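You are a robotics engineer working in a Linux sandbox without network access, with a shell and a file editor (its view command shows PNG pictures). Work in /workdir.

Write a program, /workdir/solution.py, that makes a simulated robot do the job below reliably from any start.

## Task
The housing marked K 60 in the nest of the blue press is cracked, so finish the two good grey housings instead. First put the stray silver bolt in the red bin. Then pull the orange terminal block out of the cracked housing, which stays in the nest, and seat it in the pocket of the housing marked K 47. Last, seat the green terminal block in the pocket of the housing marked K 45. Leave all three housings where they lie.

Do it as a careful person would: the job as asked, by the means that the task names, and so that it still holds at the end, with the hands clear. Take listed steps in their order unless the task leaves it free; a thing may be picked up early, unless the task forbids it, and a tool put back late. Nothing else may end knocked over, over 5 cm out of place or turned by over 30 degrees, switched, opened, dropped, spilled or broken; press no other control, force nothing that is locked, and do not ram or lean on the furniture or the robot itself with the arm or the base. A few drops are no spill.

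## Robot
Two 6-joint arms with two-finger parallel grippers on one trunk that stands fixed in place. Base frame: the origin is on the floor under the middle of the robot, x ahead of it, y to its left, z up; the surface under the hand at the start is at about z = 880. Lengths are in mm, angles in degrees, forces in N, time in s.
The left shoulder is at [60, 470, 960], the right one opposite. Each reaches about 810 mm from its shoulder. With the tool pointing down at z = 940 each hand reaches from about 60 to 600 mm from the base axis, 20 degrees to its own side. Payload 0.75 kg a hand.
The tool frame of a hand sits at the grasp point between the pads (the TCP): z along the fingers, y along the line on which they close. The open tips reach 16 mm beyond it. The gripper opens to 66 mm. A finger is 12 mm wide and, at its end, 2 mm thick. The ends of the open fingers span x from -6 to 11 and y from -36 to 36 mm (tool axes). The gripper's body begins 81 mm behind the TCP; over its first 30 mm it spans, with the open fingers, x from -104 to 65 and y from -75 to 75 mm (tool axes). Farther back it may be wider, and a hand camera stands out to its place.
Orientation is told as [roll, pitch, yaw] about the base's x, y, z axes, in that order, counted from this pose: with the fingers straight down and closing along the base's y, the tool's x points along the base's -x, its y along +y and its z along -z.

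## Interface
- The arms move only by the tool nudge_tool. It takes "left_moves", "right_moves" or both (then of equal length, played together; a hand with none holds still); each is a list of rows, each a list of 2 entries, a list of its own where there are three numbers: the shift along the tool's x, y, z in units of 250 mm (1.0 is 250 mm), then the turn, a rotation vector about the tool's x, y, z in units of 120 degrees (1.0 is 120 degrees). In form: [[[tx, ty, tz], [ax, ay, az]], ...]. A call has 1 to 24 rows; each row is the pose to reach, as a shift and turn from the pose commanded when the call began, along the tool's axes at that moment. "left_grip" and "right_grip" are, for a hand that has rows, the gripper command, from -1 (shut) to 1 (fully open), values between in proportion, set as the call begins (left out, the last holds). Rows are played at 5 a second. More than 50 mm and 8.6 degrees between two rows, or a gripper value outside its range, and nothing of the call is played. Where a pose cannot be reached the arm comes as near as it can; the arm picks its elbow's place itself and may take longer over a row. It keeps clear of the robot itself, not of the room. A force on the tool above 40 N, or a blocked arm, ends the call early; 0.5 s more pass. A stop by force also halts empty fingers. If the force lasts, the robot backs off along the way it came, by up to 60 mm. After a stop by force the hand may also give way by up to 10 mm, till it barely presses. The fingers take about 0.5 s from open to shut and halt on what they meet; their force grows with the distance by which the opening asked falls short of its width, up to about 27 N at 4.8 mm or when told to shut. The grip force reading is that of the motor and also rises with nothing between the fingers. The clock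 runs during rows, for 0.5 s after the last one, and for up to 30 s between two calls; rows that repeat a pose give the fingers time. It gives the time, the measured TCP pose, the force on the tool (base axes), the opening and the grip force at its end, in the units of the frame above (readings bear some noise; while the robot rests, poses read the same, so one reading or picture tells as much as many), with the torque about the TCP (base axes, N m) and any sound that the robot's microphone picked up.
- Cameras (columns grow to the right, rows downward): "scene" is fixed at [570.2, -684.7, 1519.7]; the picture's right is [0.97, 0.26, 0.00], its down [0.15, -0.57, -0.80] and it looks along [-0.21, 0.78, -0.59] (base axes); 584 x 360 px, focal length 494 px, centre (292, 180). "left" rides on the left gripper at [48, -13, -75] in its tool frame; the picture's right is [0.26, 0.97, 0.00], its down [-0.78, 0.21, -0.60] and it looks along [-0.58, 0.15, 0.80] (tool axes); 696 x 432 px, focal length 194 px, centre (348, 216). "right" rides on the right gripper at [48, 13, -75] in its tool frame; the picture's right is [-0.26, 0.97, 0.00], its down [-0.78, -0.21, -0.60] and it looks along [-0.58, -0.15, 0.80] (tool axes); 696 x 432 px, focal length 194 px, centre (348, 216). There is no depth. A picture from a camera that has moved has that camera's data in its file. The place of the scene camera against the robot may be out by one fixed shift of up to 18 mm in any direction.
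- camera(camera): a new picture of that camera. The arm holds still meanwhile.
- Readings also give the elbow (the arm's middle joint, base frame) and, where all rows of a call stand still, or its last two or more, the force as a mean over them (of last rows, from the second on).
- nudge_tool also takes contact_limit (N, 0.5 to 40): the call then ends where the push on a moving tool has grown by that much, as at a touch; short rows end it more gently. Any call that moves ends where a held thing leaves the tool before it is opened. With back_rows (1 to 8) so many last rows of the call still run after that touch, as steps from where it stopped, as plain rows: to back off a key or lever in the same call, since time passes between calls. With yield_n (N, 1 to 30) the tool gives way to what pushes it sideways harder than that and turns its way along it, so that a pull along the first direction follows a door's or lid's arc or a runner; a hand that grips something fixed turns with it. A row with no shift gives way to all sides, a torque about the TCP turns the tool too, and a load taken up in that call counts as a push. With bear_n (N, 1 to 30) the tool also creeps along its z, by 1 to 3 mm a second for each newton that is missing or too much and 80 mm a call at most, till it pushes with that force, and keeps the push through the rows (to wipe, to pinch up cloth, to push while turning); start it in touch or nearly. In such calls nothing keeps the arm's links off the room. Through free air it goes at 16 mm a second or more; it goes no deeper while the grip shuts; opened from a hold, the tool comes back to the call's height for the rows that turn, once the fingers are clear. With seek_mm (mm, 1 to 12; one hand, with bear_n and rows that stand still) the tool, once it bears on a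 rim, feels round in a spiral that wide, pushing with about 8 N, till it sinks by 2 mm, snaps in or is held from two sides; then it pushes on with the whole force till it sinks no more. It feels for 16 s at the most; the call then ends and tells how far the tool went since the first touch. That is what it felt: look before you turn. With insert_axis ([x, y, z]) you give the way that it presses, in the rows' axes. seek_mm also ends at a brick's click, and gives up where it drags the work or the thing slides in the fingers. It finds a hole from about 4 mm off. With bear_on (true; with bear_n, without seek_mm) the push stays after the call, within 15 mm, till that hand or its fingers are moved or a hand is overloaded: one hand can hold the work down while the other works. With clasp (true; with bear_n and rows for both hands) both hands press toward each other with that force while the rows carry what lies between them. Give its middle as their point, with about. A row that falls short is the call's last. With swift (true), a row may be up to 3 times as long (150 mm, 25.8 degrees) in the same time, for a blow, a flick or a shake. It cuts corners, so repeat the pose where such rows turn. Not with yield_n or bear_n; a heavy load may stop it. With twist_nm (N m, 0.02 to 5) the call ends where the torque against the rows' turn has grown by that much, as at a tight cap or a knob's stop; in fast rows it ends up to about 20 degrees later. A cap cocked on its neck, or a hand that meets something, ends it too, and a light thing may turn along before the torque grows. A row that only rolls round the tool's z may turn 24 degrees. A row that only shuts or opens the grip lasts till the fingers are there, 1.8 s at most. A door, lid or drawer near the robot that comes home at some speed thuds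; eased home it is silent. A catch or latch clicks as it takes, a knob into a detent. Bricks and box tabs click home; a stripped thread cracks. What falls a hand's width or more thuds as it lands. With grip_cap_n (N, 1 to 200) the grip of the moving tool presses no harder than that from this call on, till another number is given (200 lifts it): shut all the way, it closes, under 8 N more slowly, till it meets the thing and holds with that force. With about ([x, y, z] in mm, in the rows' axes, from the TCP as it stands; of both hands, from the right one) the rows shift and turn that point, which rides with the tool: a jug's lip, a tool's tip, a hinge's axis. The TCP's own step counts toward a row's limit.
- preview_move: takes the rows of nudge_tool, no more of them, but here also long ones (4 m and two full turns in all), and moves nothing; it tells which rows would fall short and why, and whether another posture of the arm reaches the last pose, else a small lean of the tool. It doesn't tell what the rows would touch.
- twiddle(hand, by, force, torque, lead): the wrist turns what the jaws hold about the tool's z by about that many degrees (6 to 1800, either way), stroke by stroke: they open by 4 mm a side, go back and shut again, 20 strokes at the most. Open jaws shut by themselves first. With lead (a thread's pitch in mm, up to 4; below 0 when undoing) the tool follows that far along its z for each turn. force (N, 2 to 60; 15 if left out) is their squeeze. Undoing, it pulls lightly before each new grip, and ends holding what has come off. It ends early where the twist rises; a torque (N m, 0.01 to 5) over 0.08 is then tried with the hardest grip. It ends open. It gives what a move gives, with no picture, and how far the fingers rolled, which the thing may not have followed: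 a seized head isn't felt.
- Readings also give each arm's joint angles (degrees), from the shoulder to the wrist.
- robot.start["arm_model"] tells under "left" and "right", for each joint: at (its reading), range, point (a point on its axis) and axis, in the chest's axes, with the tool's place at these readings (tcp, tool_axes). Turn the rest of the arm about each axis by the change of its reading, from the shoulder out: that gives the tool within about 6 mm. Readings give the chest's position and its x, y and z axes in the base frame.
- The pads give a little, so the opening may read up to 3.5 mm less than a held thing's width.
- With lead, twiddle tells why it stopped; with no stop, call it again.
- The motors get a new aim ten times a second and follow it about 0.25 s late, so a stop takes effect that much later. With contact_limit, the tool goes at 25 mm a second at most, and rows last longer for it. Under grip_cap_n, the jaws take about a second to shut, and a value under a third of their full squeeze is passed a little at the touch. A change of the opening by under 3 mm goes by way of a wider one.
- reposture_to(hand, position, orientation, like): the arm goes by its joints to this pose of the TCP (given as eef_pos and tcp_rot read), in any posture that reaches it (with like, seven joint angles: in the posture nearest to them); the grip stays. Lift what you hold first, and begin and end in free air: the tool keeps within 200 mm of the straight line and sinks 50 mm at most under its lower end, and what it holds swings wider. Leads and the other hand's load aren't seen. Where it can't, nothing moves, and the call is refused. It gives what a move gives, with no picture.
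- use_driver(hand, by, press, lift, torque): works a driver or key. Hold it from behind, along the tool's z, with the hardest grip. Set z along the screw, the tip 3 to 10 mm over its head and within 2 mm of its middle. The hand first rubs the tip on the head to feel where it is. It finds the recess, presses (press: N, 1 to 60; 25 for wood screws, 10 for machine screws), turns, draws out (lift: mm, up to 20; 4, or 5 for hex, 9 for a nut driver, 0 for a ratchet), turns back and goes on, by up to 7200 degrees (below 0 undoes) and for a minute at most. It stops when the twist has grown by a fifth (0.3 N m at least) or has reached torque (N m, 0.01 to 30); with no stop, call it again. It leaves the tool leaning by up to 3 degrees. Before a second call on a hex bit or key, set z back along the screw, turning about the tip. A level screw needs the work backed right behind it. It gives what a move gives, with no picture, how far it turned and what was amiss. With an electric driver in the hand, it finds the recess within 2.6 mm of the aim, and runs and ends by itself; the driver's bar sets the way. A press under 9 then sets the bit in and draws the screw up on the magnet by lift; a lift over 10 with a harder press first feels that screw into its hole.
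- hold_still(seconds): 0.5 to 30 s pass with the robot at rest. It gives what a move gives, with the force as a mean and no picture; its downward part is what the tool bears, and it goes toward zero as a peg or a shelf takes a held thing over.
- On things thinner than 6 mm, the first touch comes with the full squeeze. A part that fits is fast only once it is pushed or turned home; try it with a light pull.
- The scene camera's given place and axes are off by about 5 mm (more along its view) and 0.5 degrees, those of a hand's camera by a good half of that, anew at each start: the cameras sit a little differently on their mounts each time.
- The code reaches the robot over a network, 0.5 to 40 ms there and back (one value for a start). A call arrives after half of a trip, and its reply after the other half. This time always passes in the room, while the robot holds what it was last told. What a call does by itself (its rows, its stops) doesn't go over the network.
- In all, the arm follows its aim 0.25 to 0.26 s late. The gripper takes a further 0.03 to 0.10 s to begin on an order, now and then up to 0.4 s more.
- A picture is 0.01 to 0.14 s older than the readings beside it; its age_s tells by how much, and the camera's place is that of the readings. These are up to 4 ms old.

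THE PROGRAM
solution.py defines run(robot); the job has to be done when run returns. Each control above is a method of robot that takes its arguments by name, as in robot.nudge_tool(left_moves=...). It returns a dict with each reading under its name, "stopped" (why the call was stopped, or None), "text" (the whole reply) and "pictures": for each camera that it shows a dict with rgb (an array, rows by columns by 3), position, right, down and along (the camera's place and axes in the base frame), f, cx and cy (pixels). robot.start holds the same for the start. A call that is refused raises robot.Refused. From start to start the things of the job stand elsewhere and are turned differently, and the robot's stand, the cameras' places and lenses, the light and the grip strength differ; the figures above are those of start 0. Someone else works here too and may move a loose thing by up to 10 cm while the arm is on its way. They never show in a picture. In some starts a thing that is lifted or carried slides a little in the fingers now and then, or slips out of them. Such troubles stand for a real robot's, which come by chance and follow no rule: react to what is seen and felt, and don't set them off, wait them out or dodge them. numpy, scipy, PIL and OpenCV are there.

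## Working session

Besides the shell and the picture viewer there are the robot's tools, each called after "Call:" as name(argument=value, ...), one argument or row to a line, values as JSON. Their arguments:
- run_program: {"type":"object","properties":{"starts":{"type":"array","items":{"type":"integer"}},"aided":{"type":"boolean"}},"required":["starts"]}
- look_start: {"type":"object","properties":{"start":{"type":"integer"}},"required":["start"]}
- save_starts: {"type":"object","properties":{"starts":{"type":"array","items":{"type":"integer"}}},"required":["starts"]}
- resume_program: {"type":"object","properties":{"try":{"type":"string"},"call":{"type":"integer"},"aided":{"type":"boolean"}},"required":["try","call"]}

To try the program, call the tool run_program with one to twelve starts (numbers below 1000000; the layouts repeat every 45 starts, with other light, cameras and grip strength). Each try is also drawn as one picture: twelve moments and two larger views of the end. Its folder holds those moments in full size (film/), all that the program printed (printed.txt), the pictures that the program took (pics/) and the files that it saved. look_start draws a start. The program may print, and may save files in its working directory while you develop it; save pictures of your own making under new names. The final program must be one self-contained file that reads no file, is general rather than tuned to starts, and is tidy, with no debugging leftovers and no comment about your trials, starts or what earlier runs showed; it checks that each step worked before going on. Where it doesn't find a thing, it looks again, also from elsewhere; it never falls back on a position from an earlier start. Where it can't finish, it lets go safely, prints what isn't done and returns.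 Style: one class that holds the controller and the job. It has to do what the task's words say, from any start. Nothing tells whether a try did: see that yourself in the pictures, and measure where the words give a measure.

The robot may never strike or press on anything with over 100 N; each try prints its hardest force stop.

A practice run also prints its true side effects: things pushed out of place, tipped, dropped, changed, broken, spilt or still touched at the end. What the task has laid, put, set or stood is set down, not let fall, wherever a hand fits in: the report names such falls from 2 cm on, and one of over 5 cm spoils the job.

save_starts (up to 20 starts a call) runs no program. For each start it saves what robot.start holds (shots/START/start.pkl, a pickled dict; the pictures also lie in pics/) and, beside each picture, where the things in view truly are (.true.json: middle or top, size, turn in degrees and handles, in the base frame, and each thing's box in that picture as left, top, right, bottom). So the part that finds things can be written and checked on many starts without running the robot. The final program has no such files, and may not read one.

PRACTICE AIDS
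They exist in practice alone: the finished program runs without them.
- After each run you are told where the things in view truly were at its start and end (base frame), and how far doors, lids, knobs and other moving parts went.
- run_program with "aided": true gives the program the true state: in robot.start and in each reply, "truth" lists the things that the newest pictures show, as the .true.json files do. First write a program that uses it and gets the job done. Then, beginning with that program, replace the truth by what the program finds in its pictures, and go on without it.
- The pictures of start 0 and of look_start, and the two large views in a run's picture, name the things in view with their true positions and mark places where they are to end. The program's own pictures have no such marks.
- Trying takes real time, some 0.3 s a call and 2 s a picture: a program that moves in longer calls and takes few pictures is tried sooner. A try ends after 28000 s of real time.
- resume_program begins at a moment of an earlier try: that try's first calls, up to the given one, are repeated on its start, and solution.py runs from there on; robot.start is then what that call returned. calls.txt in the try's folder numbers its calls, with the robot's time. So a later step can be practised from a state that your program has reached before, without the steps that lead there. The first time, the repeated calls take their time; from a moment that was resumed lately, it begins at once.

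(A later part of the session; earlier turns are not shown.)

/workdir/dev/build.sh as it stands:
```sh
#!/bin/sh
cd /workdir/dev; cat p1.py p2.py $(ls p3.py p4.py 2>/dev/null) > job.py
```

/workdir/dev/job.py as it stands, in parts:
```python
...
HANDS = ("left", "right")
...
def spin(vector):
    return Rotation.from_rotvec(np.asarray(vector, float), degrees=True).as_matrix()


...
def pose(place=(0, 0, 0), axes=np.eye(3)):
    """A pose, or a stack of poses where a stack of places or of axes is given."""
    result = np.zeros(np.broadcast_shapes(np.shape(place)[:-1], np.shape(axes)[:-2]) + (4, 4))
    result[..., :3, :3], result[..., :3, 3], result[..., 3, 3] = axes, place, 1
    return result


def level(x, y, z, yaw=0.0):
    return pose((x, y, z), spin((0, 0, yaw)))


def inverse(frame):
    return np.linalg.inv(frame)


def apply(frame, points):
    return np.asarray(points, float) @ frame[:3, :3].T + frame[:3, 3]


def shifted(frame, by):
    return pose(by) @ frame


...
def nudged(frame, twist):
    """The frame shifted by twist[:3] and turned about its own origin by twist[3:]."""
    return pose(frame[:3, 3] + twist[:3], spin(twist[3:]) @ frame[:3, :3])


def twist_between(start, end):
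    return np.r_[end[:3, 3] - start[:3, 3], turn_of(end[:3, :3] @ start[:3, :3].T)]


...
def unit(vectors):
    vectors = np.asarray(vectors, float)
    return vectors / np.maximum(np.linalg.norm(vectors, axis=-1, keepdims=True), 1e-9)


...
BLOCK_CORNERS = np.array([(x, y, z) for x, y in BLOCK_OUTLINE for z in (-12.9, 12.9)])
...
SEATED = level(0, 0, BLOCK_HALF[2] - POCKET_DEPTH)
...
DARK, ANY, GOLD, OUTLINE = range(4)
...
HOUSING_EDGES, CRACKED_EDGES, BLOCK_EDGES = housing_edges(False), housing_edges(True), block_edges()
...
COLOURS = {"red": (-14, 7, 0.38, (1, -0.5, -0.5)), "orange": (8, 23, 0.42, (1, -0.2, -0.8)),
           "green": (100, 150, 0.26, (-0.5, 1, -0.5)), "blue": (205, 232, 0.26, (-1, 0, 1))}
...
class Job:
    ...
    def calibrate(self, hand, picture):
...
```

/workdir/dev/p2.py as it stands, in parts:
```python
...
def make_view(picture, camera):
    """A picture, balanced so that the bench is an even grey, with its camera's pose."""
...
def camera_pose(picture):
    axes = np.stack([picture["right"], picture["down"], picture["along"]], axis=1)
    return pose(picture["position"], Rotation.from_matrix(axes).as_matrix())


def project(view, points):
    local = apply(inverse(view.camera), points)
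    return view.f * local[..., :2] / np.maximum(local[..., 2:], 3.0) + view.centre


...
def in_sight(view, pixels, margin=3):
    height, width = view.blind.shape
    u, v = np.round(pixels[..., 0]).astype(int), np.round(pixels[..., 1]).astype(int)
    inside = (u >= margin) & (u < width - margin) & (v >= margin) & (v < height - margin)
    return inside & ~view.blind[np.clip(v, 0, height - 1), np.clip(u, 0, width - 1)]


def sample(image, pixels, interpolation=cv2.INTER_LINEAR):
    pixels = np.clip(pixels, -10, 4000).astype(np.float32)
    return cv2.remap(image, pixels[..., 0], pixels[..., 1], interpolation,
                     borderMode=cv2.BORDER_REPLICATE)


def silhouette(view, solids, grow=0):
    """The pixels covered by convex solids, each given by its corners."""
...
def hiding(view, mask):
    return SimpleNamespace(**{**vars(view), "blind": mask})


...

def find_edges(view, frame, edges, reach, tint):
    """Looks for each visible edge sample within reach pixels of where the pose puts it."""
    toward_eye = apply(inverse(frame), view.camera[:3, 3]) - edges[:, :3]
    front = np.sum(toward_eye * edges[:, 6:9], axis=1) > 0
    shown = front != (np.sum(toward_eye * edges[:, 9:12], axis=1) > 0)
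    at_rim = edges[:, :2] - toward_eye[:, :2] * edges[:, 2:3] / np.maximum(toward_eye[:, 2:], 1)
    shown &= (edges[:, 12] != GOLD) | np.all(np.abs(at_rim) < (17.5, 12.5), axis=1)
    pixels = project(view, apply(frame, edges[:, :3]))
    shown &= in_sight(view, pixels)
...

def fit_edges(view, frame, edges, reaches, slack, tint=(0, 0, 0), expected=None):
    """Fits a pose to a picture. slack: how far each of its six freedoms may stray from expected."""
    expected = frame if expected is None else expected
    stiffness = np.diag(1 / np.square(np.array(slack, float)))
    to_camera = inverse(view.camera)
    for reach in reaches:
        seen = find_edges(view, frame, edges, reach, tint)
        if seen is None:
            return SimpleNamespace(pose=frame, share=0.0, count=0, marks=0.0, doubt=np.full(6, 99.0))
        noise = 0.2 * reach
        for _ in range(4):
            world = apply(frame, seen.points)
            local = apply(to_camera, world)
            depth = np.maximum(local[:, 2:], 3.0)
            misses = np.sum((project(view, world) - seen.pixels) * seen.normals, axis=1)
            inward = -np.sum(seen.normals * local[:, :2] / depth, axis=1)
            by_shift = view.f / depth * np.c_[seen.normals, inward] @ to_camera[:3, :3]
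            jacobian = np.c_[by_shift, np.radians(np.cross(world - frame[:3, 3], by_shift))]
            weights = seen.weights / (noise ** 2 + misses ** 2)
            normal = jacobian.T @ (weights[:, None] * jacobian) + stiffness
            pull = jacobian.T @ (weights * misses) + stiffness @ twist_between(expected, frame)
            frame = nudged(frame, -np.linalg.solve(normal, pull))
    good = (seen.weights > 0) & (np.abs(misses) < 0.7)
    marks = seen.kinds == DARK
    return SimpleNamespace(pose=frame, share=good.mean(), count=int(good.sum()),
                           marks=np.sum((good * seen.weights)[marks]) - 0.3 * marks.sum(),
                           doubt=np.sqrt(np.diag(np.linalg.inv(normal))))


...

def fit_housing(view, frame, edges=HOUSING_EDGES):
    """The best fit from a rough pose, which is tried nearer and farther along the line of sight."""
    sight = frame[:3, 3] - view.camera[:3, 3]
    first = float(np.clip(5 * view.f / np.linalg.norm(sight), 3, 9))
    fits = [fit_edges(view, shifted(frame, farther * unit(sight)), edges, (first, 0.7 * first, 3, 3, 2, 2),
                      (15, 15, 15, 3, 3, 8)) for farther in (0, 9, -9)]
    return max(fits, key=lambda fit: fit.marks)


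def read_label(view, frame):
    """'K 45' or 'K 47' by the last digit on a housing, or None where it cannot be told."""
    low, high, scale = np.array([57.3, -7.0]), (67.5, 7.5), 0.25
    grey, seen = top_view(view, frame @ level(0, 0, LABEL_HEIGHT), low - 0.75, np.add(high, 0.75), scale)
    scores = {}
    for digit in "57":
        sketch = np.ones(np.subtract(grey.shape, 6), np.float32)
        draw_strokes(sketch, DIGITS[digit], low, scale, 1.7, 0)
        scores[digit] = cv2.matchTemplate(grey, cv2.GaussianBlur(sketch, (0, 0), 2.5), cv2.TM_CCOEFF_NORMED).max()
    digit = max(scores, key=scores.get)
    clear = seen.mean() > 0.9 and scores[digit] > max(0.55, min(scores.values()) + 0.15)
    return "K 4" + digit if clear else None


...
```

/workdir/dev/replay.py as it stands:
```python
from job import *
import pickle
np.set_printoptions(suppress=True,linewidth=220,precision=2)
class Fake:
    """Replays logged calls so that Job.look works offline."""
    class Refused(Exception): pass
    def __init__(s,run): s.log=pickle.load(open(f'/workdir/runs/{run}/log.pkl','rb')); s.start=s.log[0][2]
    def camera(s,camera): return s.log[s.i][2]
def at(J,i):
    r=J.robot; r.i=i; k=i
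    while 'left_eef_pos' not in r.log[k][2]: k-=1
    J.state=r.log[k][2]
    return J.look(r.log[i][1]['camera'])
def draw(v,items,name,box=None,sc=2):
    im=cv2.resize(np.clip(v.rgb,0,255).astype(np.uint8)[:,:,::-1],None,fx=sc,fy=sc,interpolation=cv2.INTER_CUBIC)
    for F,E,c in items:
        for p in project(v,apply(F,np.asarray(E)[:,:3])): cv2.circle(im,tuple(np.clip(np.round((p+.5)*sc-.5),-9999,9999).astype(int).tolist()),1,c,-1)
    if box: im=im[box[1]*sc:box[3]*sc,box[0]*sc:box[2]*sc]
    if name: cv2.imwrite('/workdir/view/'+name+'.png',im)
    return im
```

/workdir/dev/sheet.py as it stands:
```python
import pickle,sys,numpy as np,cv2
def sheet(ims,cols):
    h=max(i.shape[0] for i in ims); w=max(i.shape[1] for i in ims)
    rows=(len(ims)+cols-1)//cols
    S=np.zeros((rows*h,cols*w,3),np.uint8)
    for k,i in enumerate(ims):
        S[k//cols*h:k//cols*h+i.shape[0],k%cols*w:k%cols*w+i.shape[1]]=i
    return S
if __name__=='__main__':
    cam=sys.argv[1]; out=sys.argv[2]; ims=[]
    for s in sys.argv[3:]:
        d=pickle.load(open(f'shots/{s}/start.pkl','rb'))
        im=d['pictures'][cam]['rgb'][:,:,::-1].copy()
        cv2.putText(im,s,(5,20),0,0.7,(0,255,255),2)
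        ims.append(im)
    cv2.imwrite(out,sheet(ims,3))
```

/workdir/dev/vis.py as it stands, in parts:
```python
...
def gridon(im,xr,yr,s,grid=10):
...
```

View /workdir/view/a.png

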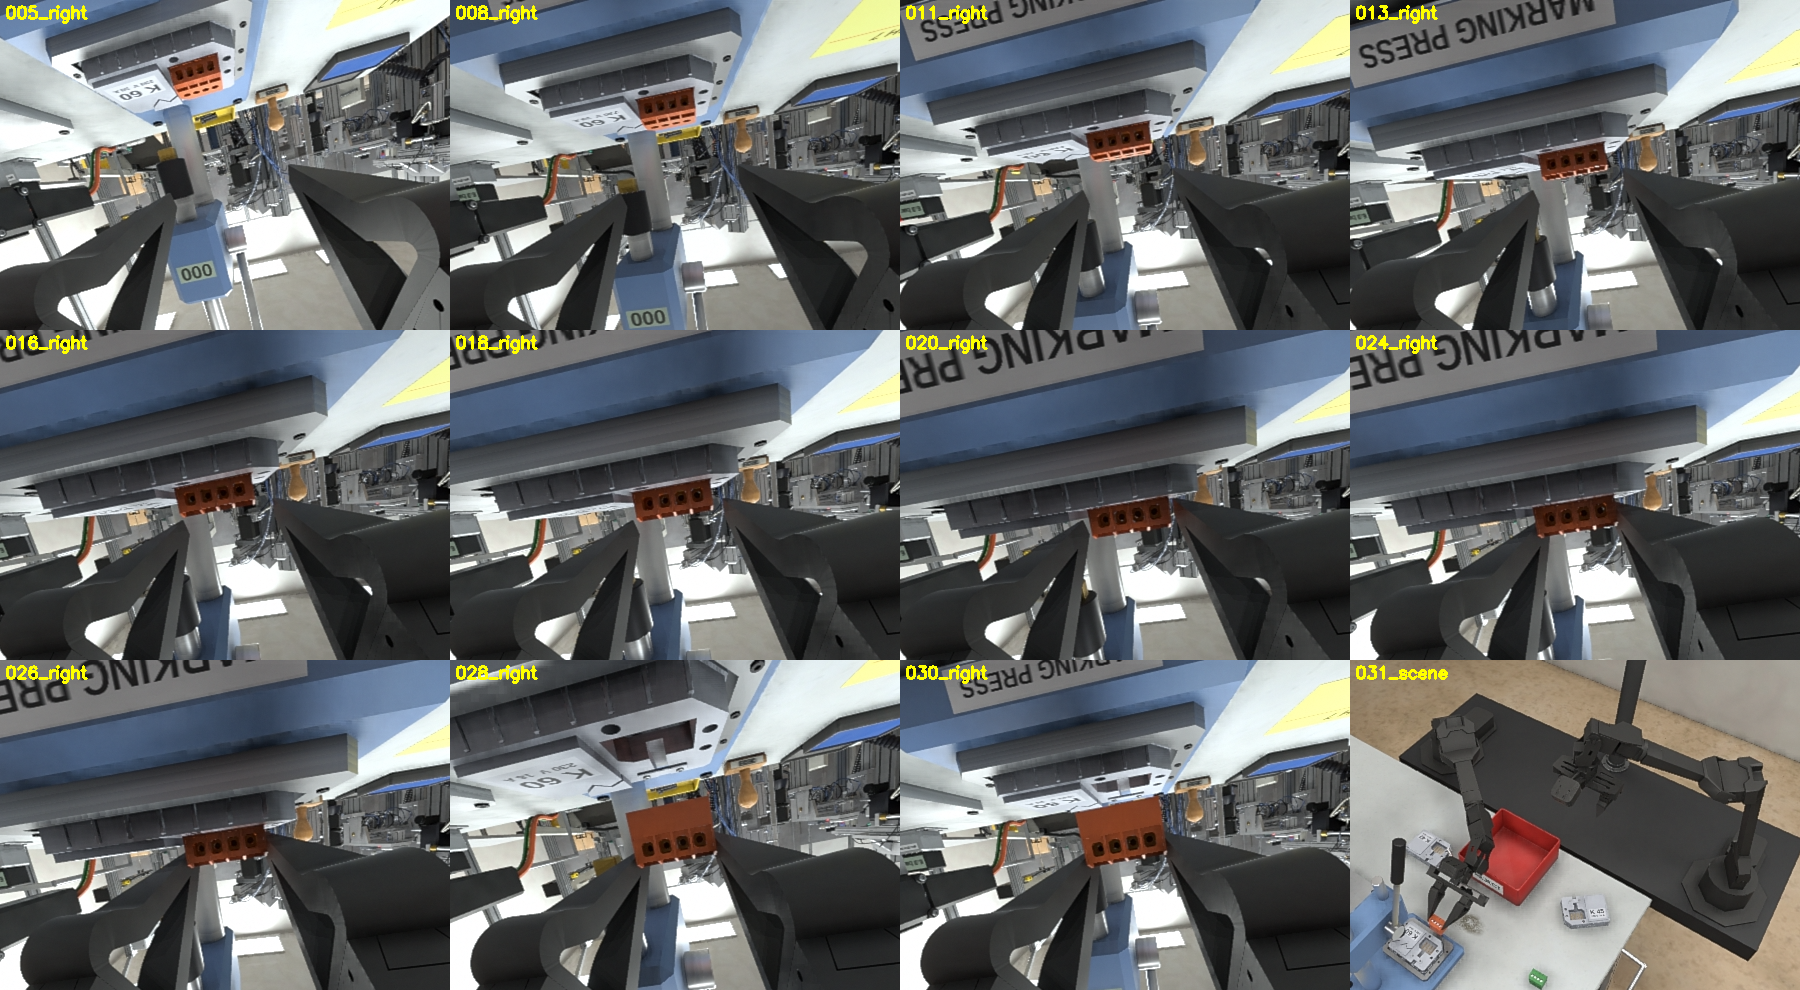

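```bash
cd /workdir/dev; cat > t4.py <<'E'
from replay import *
import sys
F=Fake(sys.argv[1])
for i,(n,kw,o) in enumerate(F.log):
    if 'right_eef_pos' in o: print(i,n,'t',o['time_s'],o['right_eef_pos'],o['right_tcp_rot'],o['right_joint angles'],len(kw.get('right_moves',[])),(np.array(kw['right_moves'][-1][0])*250) if 'right_moves' in kw else '')
    elif 'right' in o['pictures']: p=o['pictures']['right']; print(i,'   cam',p['position'],p.get('age_s'),[ (t['centre'],t.get('tilt')) for t in o['truth'] if t['name']=='terminal block'][0])
print(F.log[21][2]['text']); print(F.log[22][2]['text'])
E
python t4.py 010_start3
```

```text
0 start t 0.0 [308.8, -173.7, 1146.9] [-0.5, 0.4, 0.1] [50.0, 9.1, 0.0, 61.5, 0.0, 110.0, 49.9] 0 
1 nudge_tool t 5.7 [510.9, -64.1, 1074.0] [2.0, -58.4, -5.6] [55.9, 30.1, 0.0, 62.0, -55.3, 62.9, 75.8] 24 [-203.32  111.17   74.76]
2 nudge_tool t 7.0 [522.0, -30.0, 1065.8] [1.5, -66.1, 1.2] [57.0, 33.6, 0.0, 62.2, -64.8, 55.0, 80.5] 4 [ 3.87 34.77 12.97]
3 nudge_tool t 9.1 [583.0, -29.0, 1031.1] [1.9, -66.4, 1.1] [51.7, 43.7, 0.0, 51.0, -62.9, 50.5, 76.5] 8 [ 3.71 -3.37 68.82]
4    cam [ 495.4  -20.3 1017.7] 0.098 ([658.0, -28.0, 931.0], 0)
5 nudge_tool t 11.2 [609.5, -32.3, 998.8] [-7.8, -64.0, 8.0] [49.9, 52.6, 0.0, 39.1, -59.1, 54.2, 68.4] 6 [18.75 -7.24 36.72]
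6    cam [521.8 -21.6 987.4] 0.129 ([658.0, -28.0, 931.0], 0)
7 nudge_tool t 12.4 [610.2, -33.1, 998.4] [-8.0, -64.0, 7.8] [49.9, 53.1, 0.0, 38.3, -59.0, 54.8, 68.1] 2 [ 0.  0. -0.]
8 nudge_tool t 14.0 [628.4, -31.8, 973.6] [-7.3, -63.9, 7.5] [48.6, 58.7, 0.0, 32.0, -57.7, 53.6, 66.5] 5 [13.55  2.91 28.07]
9    cam [540.8 -20.9 962.5] 0.101 ([658.0, -28.0, 931.0], 0)
10 nudge_tool t 15.3 [636.3, -32.5, 961.2] [-6.9, -64.1, 7.6] [47.8, 60.6, 0.0, 30.9, -58.0, 52.1, 66.8] 4 [ 8.94  0.18 12.44]
11    cam [548.5 -22.5 949.8] 0.109 ([658.0, -28.0, 931.0], 0)
12 nudge_tool t 16.9 [651.1, -31.1, 955.5] [-6.6, -64.5, 7.6] [46.8, 69.0, 0.0, 15.4, -53.4, 54.7, 58.9] 4 [ 2.7  -0.58 17.38]
13    cam [563.  -21.6 943.5] 0.114 ([658.0, -28.0, 931.0], 0)
14 nudge_tool t 18.1 [652.1, -34.0, 954.8] [-8.1, -63.9, 9.0] [46.6, 69.4, 0.0, 14.5, -52.6, 55.4, 57.4] 3 [-14.33  -1.84  -4.95]
15    cam [564.3 -24.6 943.5] 0.118 ([658.0, -28.0, 931.0], 0)
16 nudge_tool t 19.3 [655.4, -36.8, 946.3] [-8.2, -63.5, 9.0] [46.2, 70.4, 0.0, 13.9, -52.2, 55.1, 57.2] 3 [16.28 -2.36 10.35]
17    cam [567.7 -27.1 935.8] 0.102 ([658.0, -28.0, 931.0], 0)
18 nudge_tool t 20.9 [656.9, -36.7, 947.5] [-8.2, -64.4, 9.1] [46.1, 69.7, 0.0, 15.6, -53.7, 53.9, 58.8] 4 [ 0.  0. -0.]
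19 nudge_tool t 22.2 [654.9, -36.8, 947.5] [-9.5, -63.3, 10.5] [46.2, 69.8, 0.0, 14.7, -52.4, 55.0, 56.8] 4 [-1.27  0.09 -1.66]
20    cam [566.8 -27.9 936.8] 0.098 ([657.0, -31.0, 932.0], 1)
21 nudge_tool t 23.8 [654.8, -36.8, 955.3] [-9.0, -63.6, 10.0] [46.2, 70.1, 0.0, 12.8, -51.6, 55.8, 55.6] 5 [-2.47 -1.12 -0.74]
22    cam [566.8 -27.8 942.9] 0.127 ([658.0, -30.0, 932.0], 1)
23 nudge_tool t 25.6 [654.9, -37.8, 965.0] [-8.9, -64.0, 10.0] [46.2, 69.1, 0.0, 13.2, -51.6, 55.8, 55.2] 6 [-36.47  -4.92 -18.92]
24    cam [566.9 -28.8 953.9] 0.103 ([659.0, -29.0, 970.0], 2)
25 nudge_tool t 27.2 [614.5, -35.9, 981.6] [-8.8, -63.9, 9.6] [49.2, 52.7, 0.0, 42.2, -60.6, 51.6, 70.4] 5 [ -4.42   4.43 -46.11]
26    cam [526.8 -26.8 970.4] 0.121 ([614.0, -31.0, 965.0], 1)
time_s: 23.8
left_eef_pos: [260.8, 126.9, 1147.0]
left_tcp_rot: [0.6, 0.4, -0.1]
left_contact_force: [-1.8, 0.8, -1.1]
left_moment: [-0.07, 0.01, -0.05]
left_opening: 66.0
left_finger_force: 0.0
left_joint angles: [59.6, 11.7, 0.0, 57.9, 0.1, 111.2, 59.5]
left_elbow: [117.8, 368.1, 1240.5]
right_eef_pos: [654.8, -36.8, 955.3]
right_tcp_rot: [-9.0, -63.6, 10.0]
right_contact_force: [-2.8, -4.3, 5.4]
right_moment: [0.1, -0.2, 0.23]
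right_opening: 36.5
right_finger_force: 32.8
right_joint angles: [46.2, 70.1, 0.0, 12.8, -51.6, 55.8, 55.6]
right_elbow: [270.4, -254.3, 1004.0]
right joints allow a turn about the tool's z of: [120.0, -220.0]
chest position: [-0.1, -0.2, 960.0]
chest axes: [[1.0, 0.0, 0.0001], [0.0, 1.0, 0.0], [-0.0001, 0.0, 1.0]]
taken
```

```bash
cd /workdir/dev; cat > t1.py <<'E'
from replay import *
from sheet import sheet
J=Job(Fake('010_start3'))
for k in HANDS: J.calibrate(k,J.robot.start['pictures'][k])
H0=level(658,-28,930,-90); ims=[]
H=nudged(H0,np.array([-8.79,-6.25,-0.58,-3.71,1.69,-2.38]))
def show(v,F,E,reach,tint,im,box,sc):
    s=find_edges(v,F,E,reach,tint)
    if s is None: return
    for p,q,w in zip(project(v,apply(F,s.points)),s.pixels,s.weights):
        a=tuple(np.round((p+.5-box[:2])*sc).astype(int).tolist()); b=tuple(np.round((q+.5-box[:2])*sc).astype(int).tolist())
        cv2.circle(im,a,1,(0,255,0) if w>0 else (255,0,255),-1)
        if w>0: cv2.line(im,a,b,(0,255,255),1)
if __name__=='__main__':
  for i in (4,6,9,13):
    v=at(J,i); w=hiding(v,v.blind|silhouette(v,[apply(H@SEATED,np.maximum(BLOCK_CORNERS,(-99,-99,-1)))],2))
    f=fit_edges(w,H,CRACKED_EDGES,(5,3,2,2,2,2),(10,10,10,2,2,3)); H=f.pose; print(twist_between(H0,H),f.share,f.marks)
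    E=BLOCK_EDGES[BLOCK_EDGES[:,2]>0]
    b=fit_edges(v,H@SEATED,E,(6,4,3,2,2),(3,3,3,1,1,2),COLOURS['orange'][3]); print('  ',twist_between(H0@SEATED,b.pose),b.share,b.marks)
    c=project(v,H[:3,3]).astype(int); box=np.r_[max(0,c[0]-130),max(0,c[1]-45),c[0]+60,max(0,c[1]-45)+100]
    im=np.ascontiguousarray(draw(v,[],None,list(box),5)); show(w,H,CRACKED_EDGES,2,(0,0,0),im,box,5); show(v,b.pose,E,2,COLOURS['orange'][3],im,box,5); ims.append(im)
  cv2.imwrite('../view/a.png',sheet(ims,2))
E
python t1.py
```

```text
[-9.07 -6.04 -0.35 -3.82  1.75 -2.59] 0.44 9.553859310150148
   [-10.09  -6.86   1.74  -1.48   0.79  -6.46] 0.4954954954954955 17.65345903396606
[-7.21 -5.56 -0.72 -2.95  1.1  -0.64] 0.3741496598639456 -1.0640349769592312
   [-3.12 -6.5  -1.02 -0.5  -1.22 -3.04] 0.5315315315315315 15.997548961639406
[-10.18  -5.28   0.71  -2.5    2.32  -0.39] 0.3873239436619718 -1.8326370811462418
   [-3.41 -5.4   0.36 -0.77  4.45 -1.94] 0.25225225225225223 -1.3415713882446312
[-11.05  -9.05   0.06  -2.23   2.55   0.81] 0.3472222222222222 -2.6903873443603494
   [-17.31  -7.58   1.17  -0.78   2.47  -0.79] 0.3888888888888889 -2.0781591224670404
```

View /workdir/view/a.png

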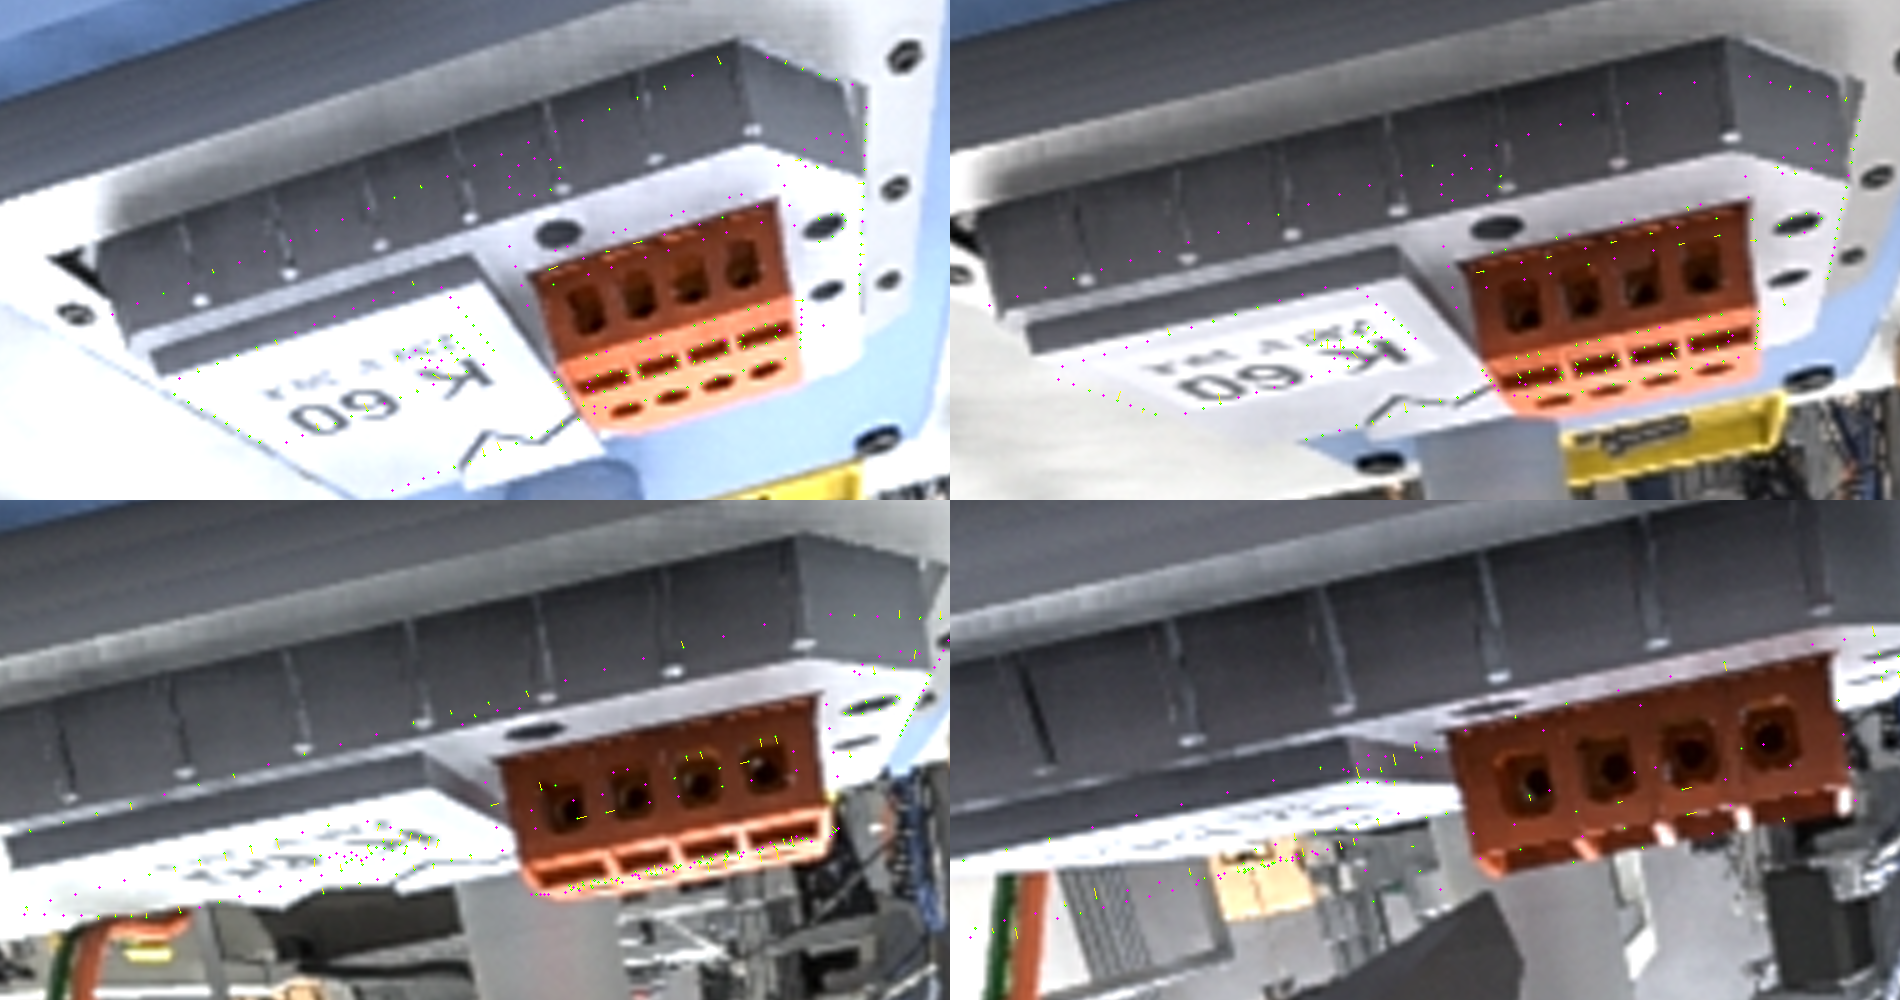

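```bash
cd /workdir/dev; python - <<'E'
s=open('p2.py').read()
a=s.index('def find_edges'); b=s.index('def fit_edges')
new='''def visible_edges(view, frame, edges):
    """The edge samples that face the camera, their pixels and their normals in the picture."""
    toward_eye = apply(inverse(frame), view.camera[:3, 3]) - edges[:, :3]
    front = np.sum(toward_eye * edges[:, 6:9], axis=1) > 0
    shown = front != (np.sum(toward_eye * edges[:, 9:12], axis=1) > 0)
    shown &= (edges[:, 12] != DARK) | (np.sum(unit(toward_eye) * edges[:, 6:9], axis=1) > 0.2)
    at_rim = edges[:, :2] - toward_eye[:, :2] * edges[:, 2:3] / np.maximum(toward_eye[:, 2:], 1)
    shown &= (edges[:, 12] != GOLD) | np.all(np.abs(at_rim) < (17.5, 12.5), axis=1)
    pixels = project(view, apply(frame, edges[:, :3]))
    shown &= in_sight(view, pixels)
    edges, pixels = edges[shown], pixels[shown]
    forward = edges[:, 3:6] * np.where(front[shown], 0.1, -0.1)[:, None]
    along = unit(project(view, apply(frame, edges[:, :3] + forward)) - pixels)
    return edges, pixels, along[:, ::-1] * (-1, 1)


def edge_strength(slope, kind, tint, fine=False):
    """How well changes of RGB across edge samples agree with what their kinds lead to expect."""
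    contrast, fading = np.linalg.norm(slope, axis=2) / np.sqrt(3), -slope @ np.float32(tint)
    return np.select([kind == DARK, kind == ANY, kind == GOLD],
                     [slope @ np.full(3, 1 / 3, np.float32), contrast, slope @ np.float32((-1, 0, 0.5))],
                     contrast * (fading > 1) if fine else fading)


def slide_onto_edges(view, frames, edges, reach, tint=(0, 0, 0)):
    """Slides rough poses by up to reach mm across the line of sight; gives the one that fits best."""
    best, best_score = frames[0], 0.0
    for frame in frames:
        shown, pixels, normals = visible_edges(view, frame, edges)
        if len(shown) < 8:
            continue
        per_pixel = max(apply(inverse(view.camera), frame[:3, 3])[2], 30) / view.f
        ticks = np.linspace(-1, 1, 21) * reach / per_pixel
        slides = np.array(list(product(ticks, ticks)))
        places, across = pixels[:, None] + slides, normals[:, None] * max(1.2, 0.7 * (ticks[1] - ticks[0]))
        strength = edge_strength(sample(view.rgb, places + across) - sample(view.rgb, places - across),
                                 shown[:, 12:], tint)
        scores = np.sum(strength / (np.abs(strength) + 15), axis=0)
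        if scores.max() > best_score:
            best_score = scores.max()
            best = shifted(frame, view.camera[:3, :2] @ slides[scores.argmax()] * per_pixel)
    return best


def find_edges(view, frame, edges, reach, tint):
    """Looks for each visible edge sample within reach pixels of where the pose puts it."""
    edges, pixels, normals = visible_edges(view, frame, edges)
    if len(edges) < 8:
        return None
    step = 0.25 if reach < 5 else 0.75
    offsets = np.arange(-reach - 1, reach + 1.01, step)
    line, along = pixels[:, None] + normals[:, None] * offsets[:, None], normals[:, None, ::-1] * (1, -1)
    profile = sum(sample(view.rgb, line + k * along, cv2.INTER_CUBIC) for k in (-1, 0, 1)) / 3
    span = round(0.75 / step)
    slope, offsets = profile[:, 2 * span:] - profile[:, :-2 * span], offsets[span:-span]
    strength = edge_strength(slope, edges[:, 12:], tint, fine=reach < 2.5)
    rows = np.arange(len(edges))
    best = 1 + np.argmax((strength * np.exp(-0.5 * (offsets / reach) ** 2))[:, 1:-1], axis=1)
    before, peak, after = (strength[rows, best + k] for k in (-1, 0, 1))
    offset = offsets[best] + step * np.clip((before - after) / (2 * (before + after) - 4 * peak - 1e-6), -1, 1)
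    offset += 0.19 * np.clip(slope[rows, best].mean(axis=1) / 25, -1, 1)  # light bleeds into dark
    found = (peak > 4) & (peak >= before) & (peak >= after)
    return SimpleNamespace(points=edges[:, :3], pixels=pixels + normals * offset[:, None], normals=normals,
                           weights=found * np.clip(peak / 25, 0, 1), kinds=edges[:, 12])


'''
s=s[:a]+new+s[b:]
a=s.index('def fit_housing'); b=s.index('def read_label')
new='''def fit_housing(view, frame, edges=HOUSING_EDGES, tint=(0, 0, 0)):
    """The best fit from a rough pose, which is tried nearer and farther along the line of sight."""
    sight = unit(frame[:3, 3] - view.camera[:3, 3])
    fits = []
    for farther in (0, 9, -9):
        guesses = [nudged(frame, np.r_[farther * sight, 0, 0, yaw]) for yaw in (0, 4, -4)]
        guess = slide_onto_edges(view, guesses, edges, 11, tint)
        fits.append(fit_edges(view, guess, edges, (4, 3, 3, 2, 2), (10, 10, 10, 3, 3, 5), tint))
    return max(fits, key=lambda fit: fit.marks + fit.count / 3)


'''
s=s[:a]+new+s[b:]
open('p2.py','w').write(s)
E
sh build.sh; cat > t5.py <<'E'
from t1 import *
from vis import gridon
E=BLOCK_EDGES[BLOCK_EDGES[:,2]>1].copy(); E[:,2]+=0.9
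C=CRACKED_EDGES[(np.abs(CRACKED_EDGES[:,0])>21)|(CRACKED_EDGES[:,1]<-16)]
E=np.vstack([E,C]); tint=COLOURS['orange'][3]; H=H0; rs=[]
def rect(v,F,xr,yr,s):
    xs=np.arange(xr[0],xr[1],1/s); ys=np.arange(yr[1],yr[0],-1/s); X,Y=np.meshgrid(xs,ys)
    return gridon(np.clip(sample(v.rgb,project(v,apply(F,np.dstack([X,Y,0*X]))),cv2.INTER_CUBIC)[:,:,::-1],0,255).astype(np.uint8),xr,yr,s,5)
for i in (4,6,9,11,13,15):
    v=at(J,i); f=fit_housing(v,H,E,tint); H=f.pose; print(twist_between(H0,H),f.share,f.count,f.marks,f.doubt)
    c=project(v,H[:3,3]).astype(int); box=np.r_[max(0,c[0]-130),max(0,c[1]-45),c[0]+60,max(0,c[1]-45)+100]
    im=np.ascontiguousarray(draw(v,[],None,list(box),5)); show(v,H,E,2,tint,im,box,5)
    if i in (4,9): ims.append(im)
    if i==6: rs=[rect(v,H@pose((0,-27,0),spin((90,0,0))),(-40,80),(-25,10),8),rect(v,H@pose((0,-13.25,0.9),spin((90,0,0))),(-25,25),(-5,18),18),rect(v,H@pose((0,-22,0),spin((90,0,0))),(10,80),(-10,10),13),rect(v,H@pose((0,0,4.3)),(10,80),(-30,0),13)]
cv2.imwrite('../view/a.png',sheet(ims+rs,2))
E
python t5.py
```

```text
[ 4.03 -7.32  0.62  0.45  0.69 -2.9 ] 0.7132075471698113 189 65.44451797485351 [0.32 0.05 0.15 0.09 0.12 0.16]
[ 3.73 -6.29  0.54  0.51  0.83 -2.74] 0.7056603773584905 187 65.10063241958619 [0.27 0.05 0.1  0.07 0.1  0.16]
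[ 6.07 -6.25 -0.22  0.12 -0.6  -3.22] 0.7023809523809523 118 19.23207221984863 [0.35 0.06 0.08 0.07 0.13 0.2 ]
[ 6.4  -5.93  0.05 -0.08 -0.12 -2.45] 0.628099173553719 76 9.437598190307618 [0.44 0.09 0.07 0.08 0.19 0.3 ]
[ 4.9  -7.03 -2.74 -0.61 -0.31 -4.14] 0.559322033898305 66 3.2389974975585947 [0.33 0.08 0.05 0.06 0.11 0.3 ]
[ 5.   -7.74  0.37 -0.21 -0.73 -8.7 ] 0.5638297872340425 53 6.198918685913087 [0.35 0.13 0.08 0.08 0.09 0.66]
```

View /workdir/view/a.png

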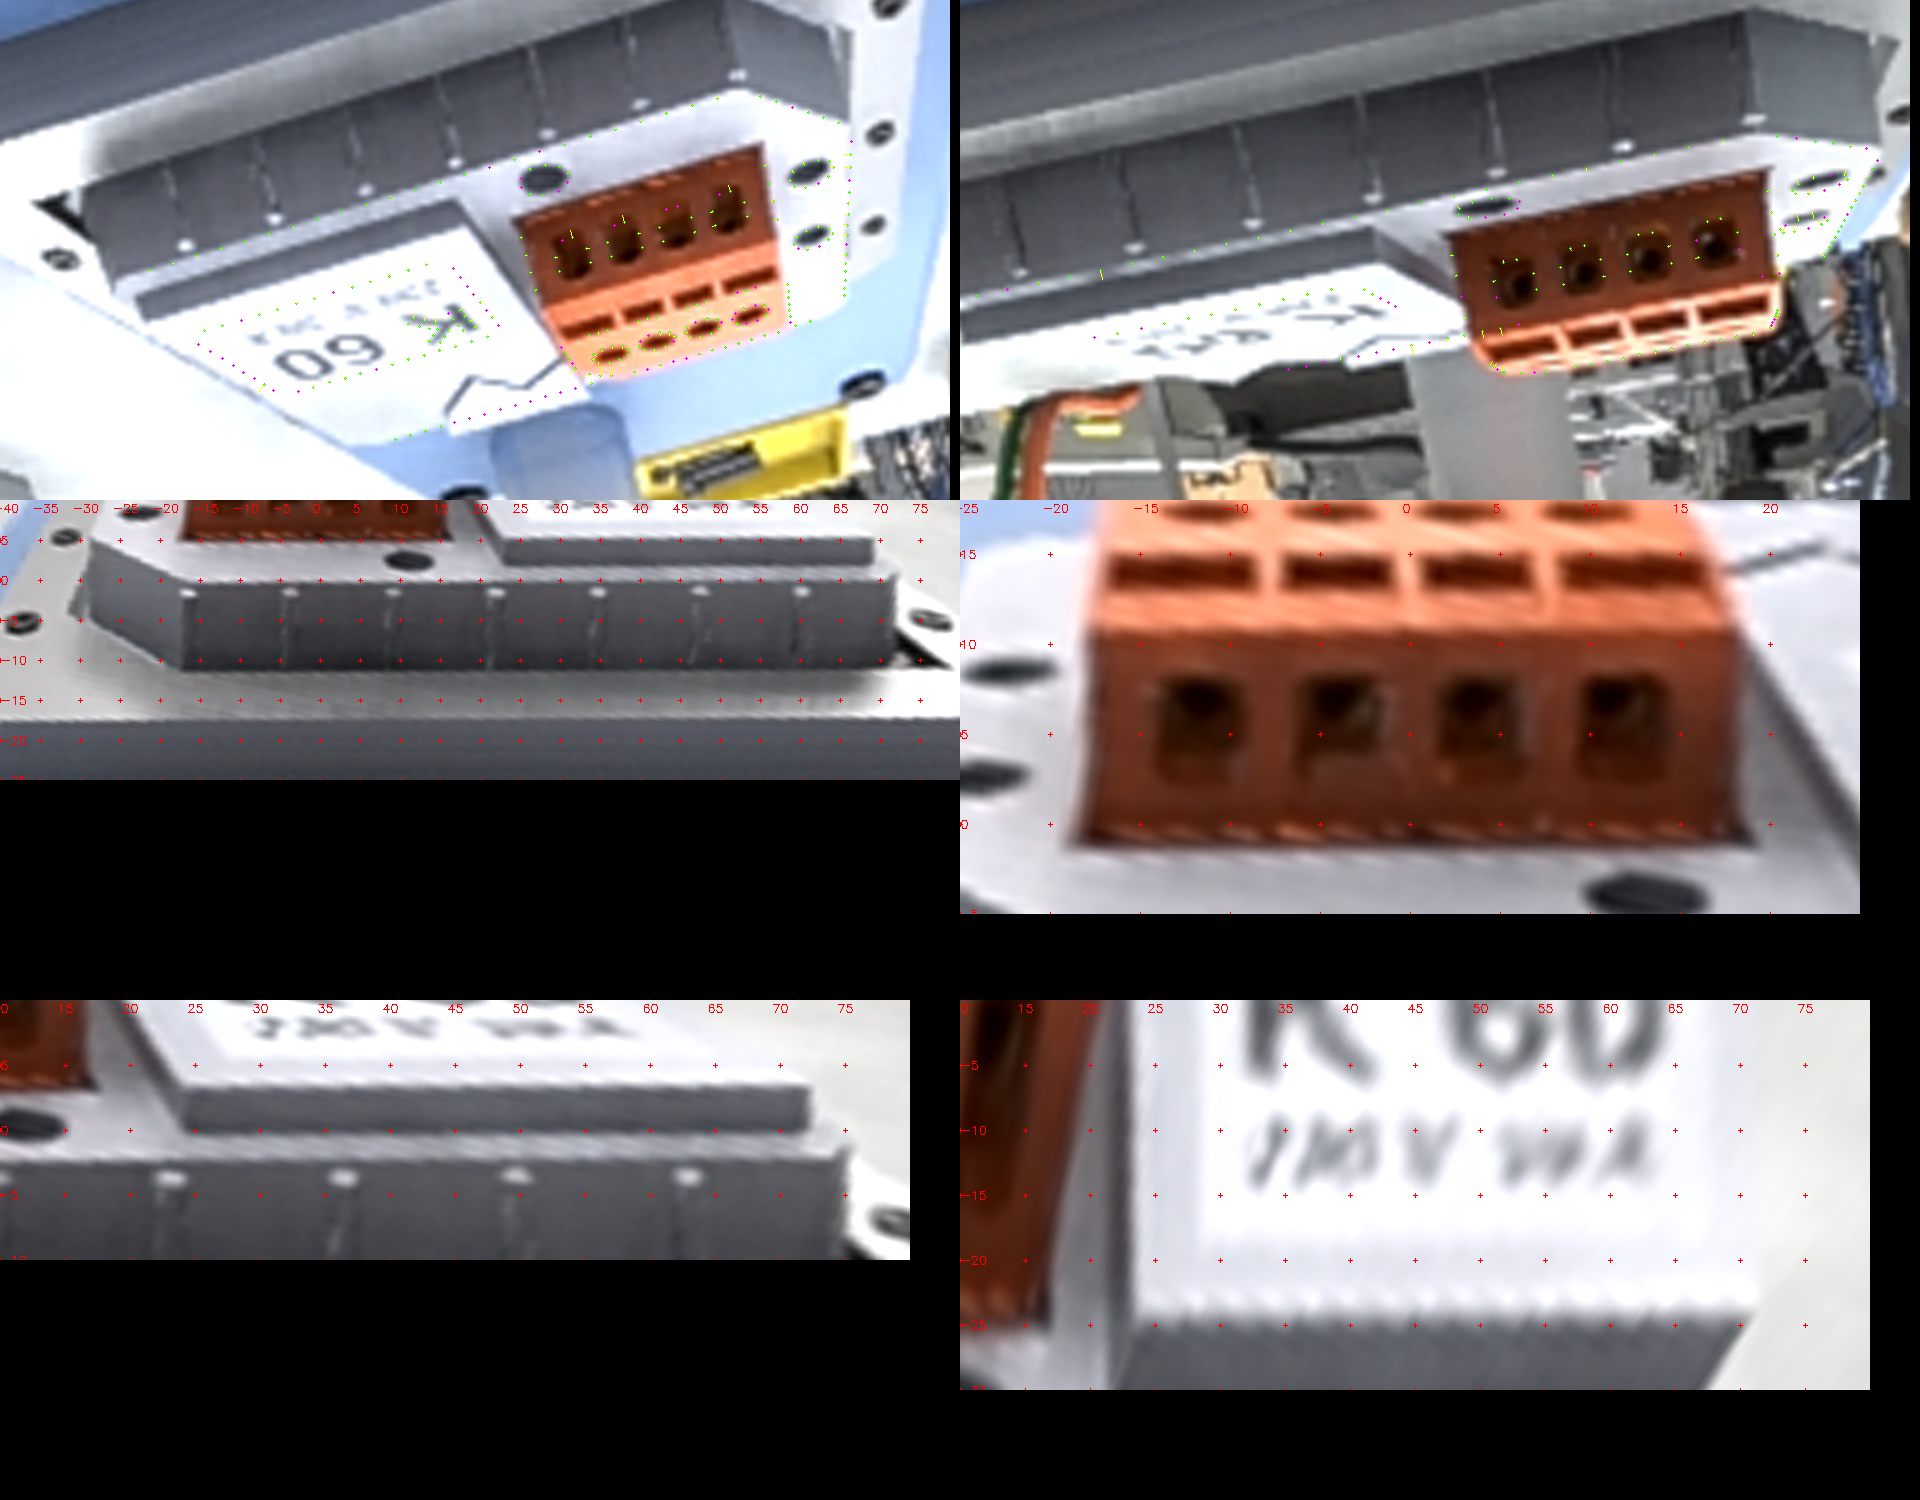

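```bash
cd /workdir
cd dev; cat > t6.py <<'E'
from replay import *
from sheet import sheet
import glob,os
ims=[]
for run in sorted(os.listdir('../runs')):
    if not os.path.exists(f'../runs/{run}/log.pkl'): continue
    F=Fake(run); n=0
    for i,(nm,kw,o) in enumerate(F.log):
        for c,p in o.get('pictures',{}).items():
            b=[t for t in o.get('truth',[]) if t['name']=='bolt']
            if c=='scene' or not b: continue
            v=make_view(p,camera_pose(p)); P=np.array(b[0]['centre']); d=np.linalg.norm(P-v.camera[:3,3]); u=project(v,P)
            if d<300 and in_sight(v,u,20) and n<8:
                r=int(50*v.f/apply(inverse(v.camera),P)[2]); im=cv2.getRectSubPix(np.ascontiguousarray(p['rgb'][:,:,::-1]),(2*r,2*r),tuple(u)); im=cv2.resize(im,(380,380),interpolation=cv2.INTER_CUBIC)
                cv2.putText(im,'%s %d d%d'%(run,i,d),(5,18),0,0.55,(0,255,255),2); ims.append(im); n+=1; last=b[0]
print(len(ims),last); cv2.imwrite('../view/a.png',sheet(ims[:20],5))
E
python t6.py
```

```text
Traceback (most recent call last):
  File "/workdir/dev/t6.py", line 7, in <module>
    F=Fake(run); n=0
  File "/workdir/dev/replay.py", line 7, in __init__
    def __init__(s,run): s.log=pickle.load(open(f'/workdir/runs/{run}/log.pkl','rb')); s.start=s.log[0][2]
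                                                                                               ~~~~~~~~^^^
KeyError: 2
```

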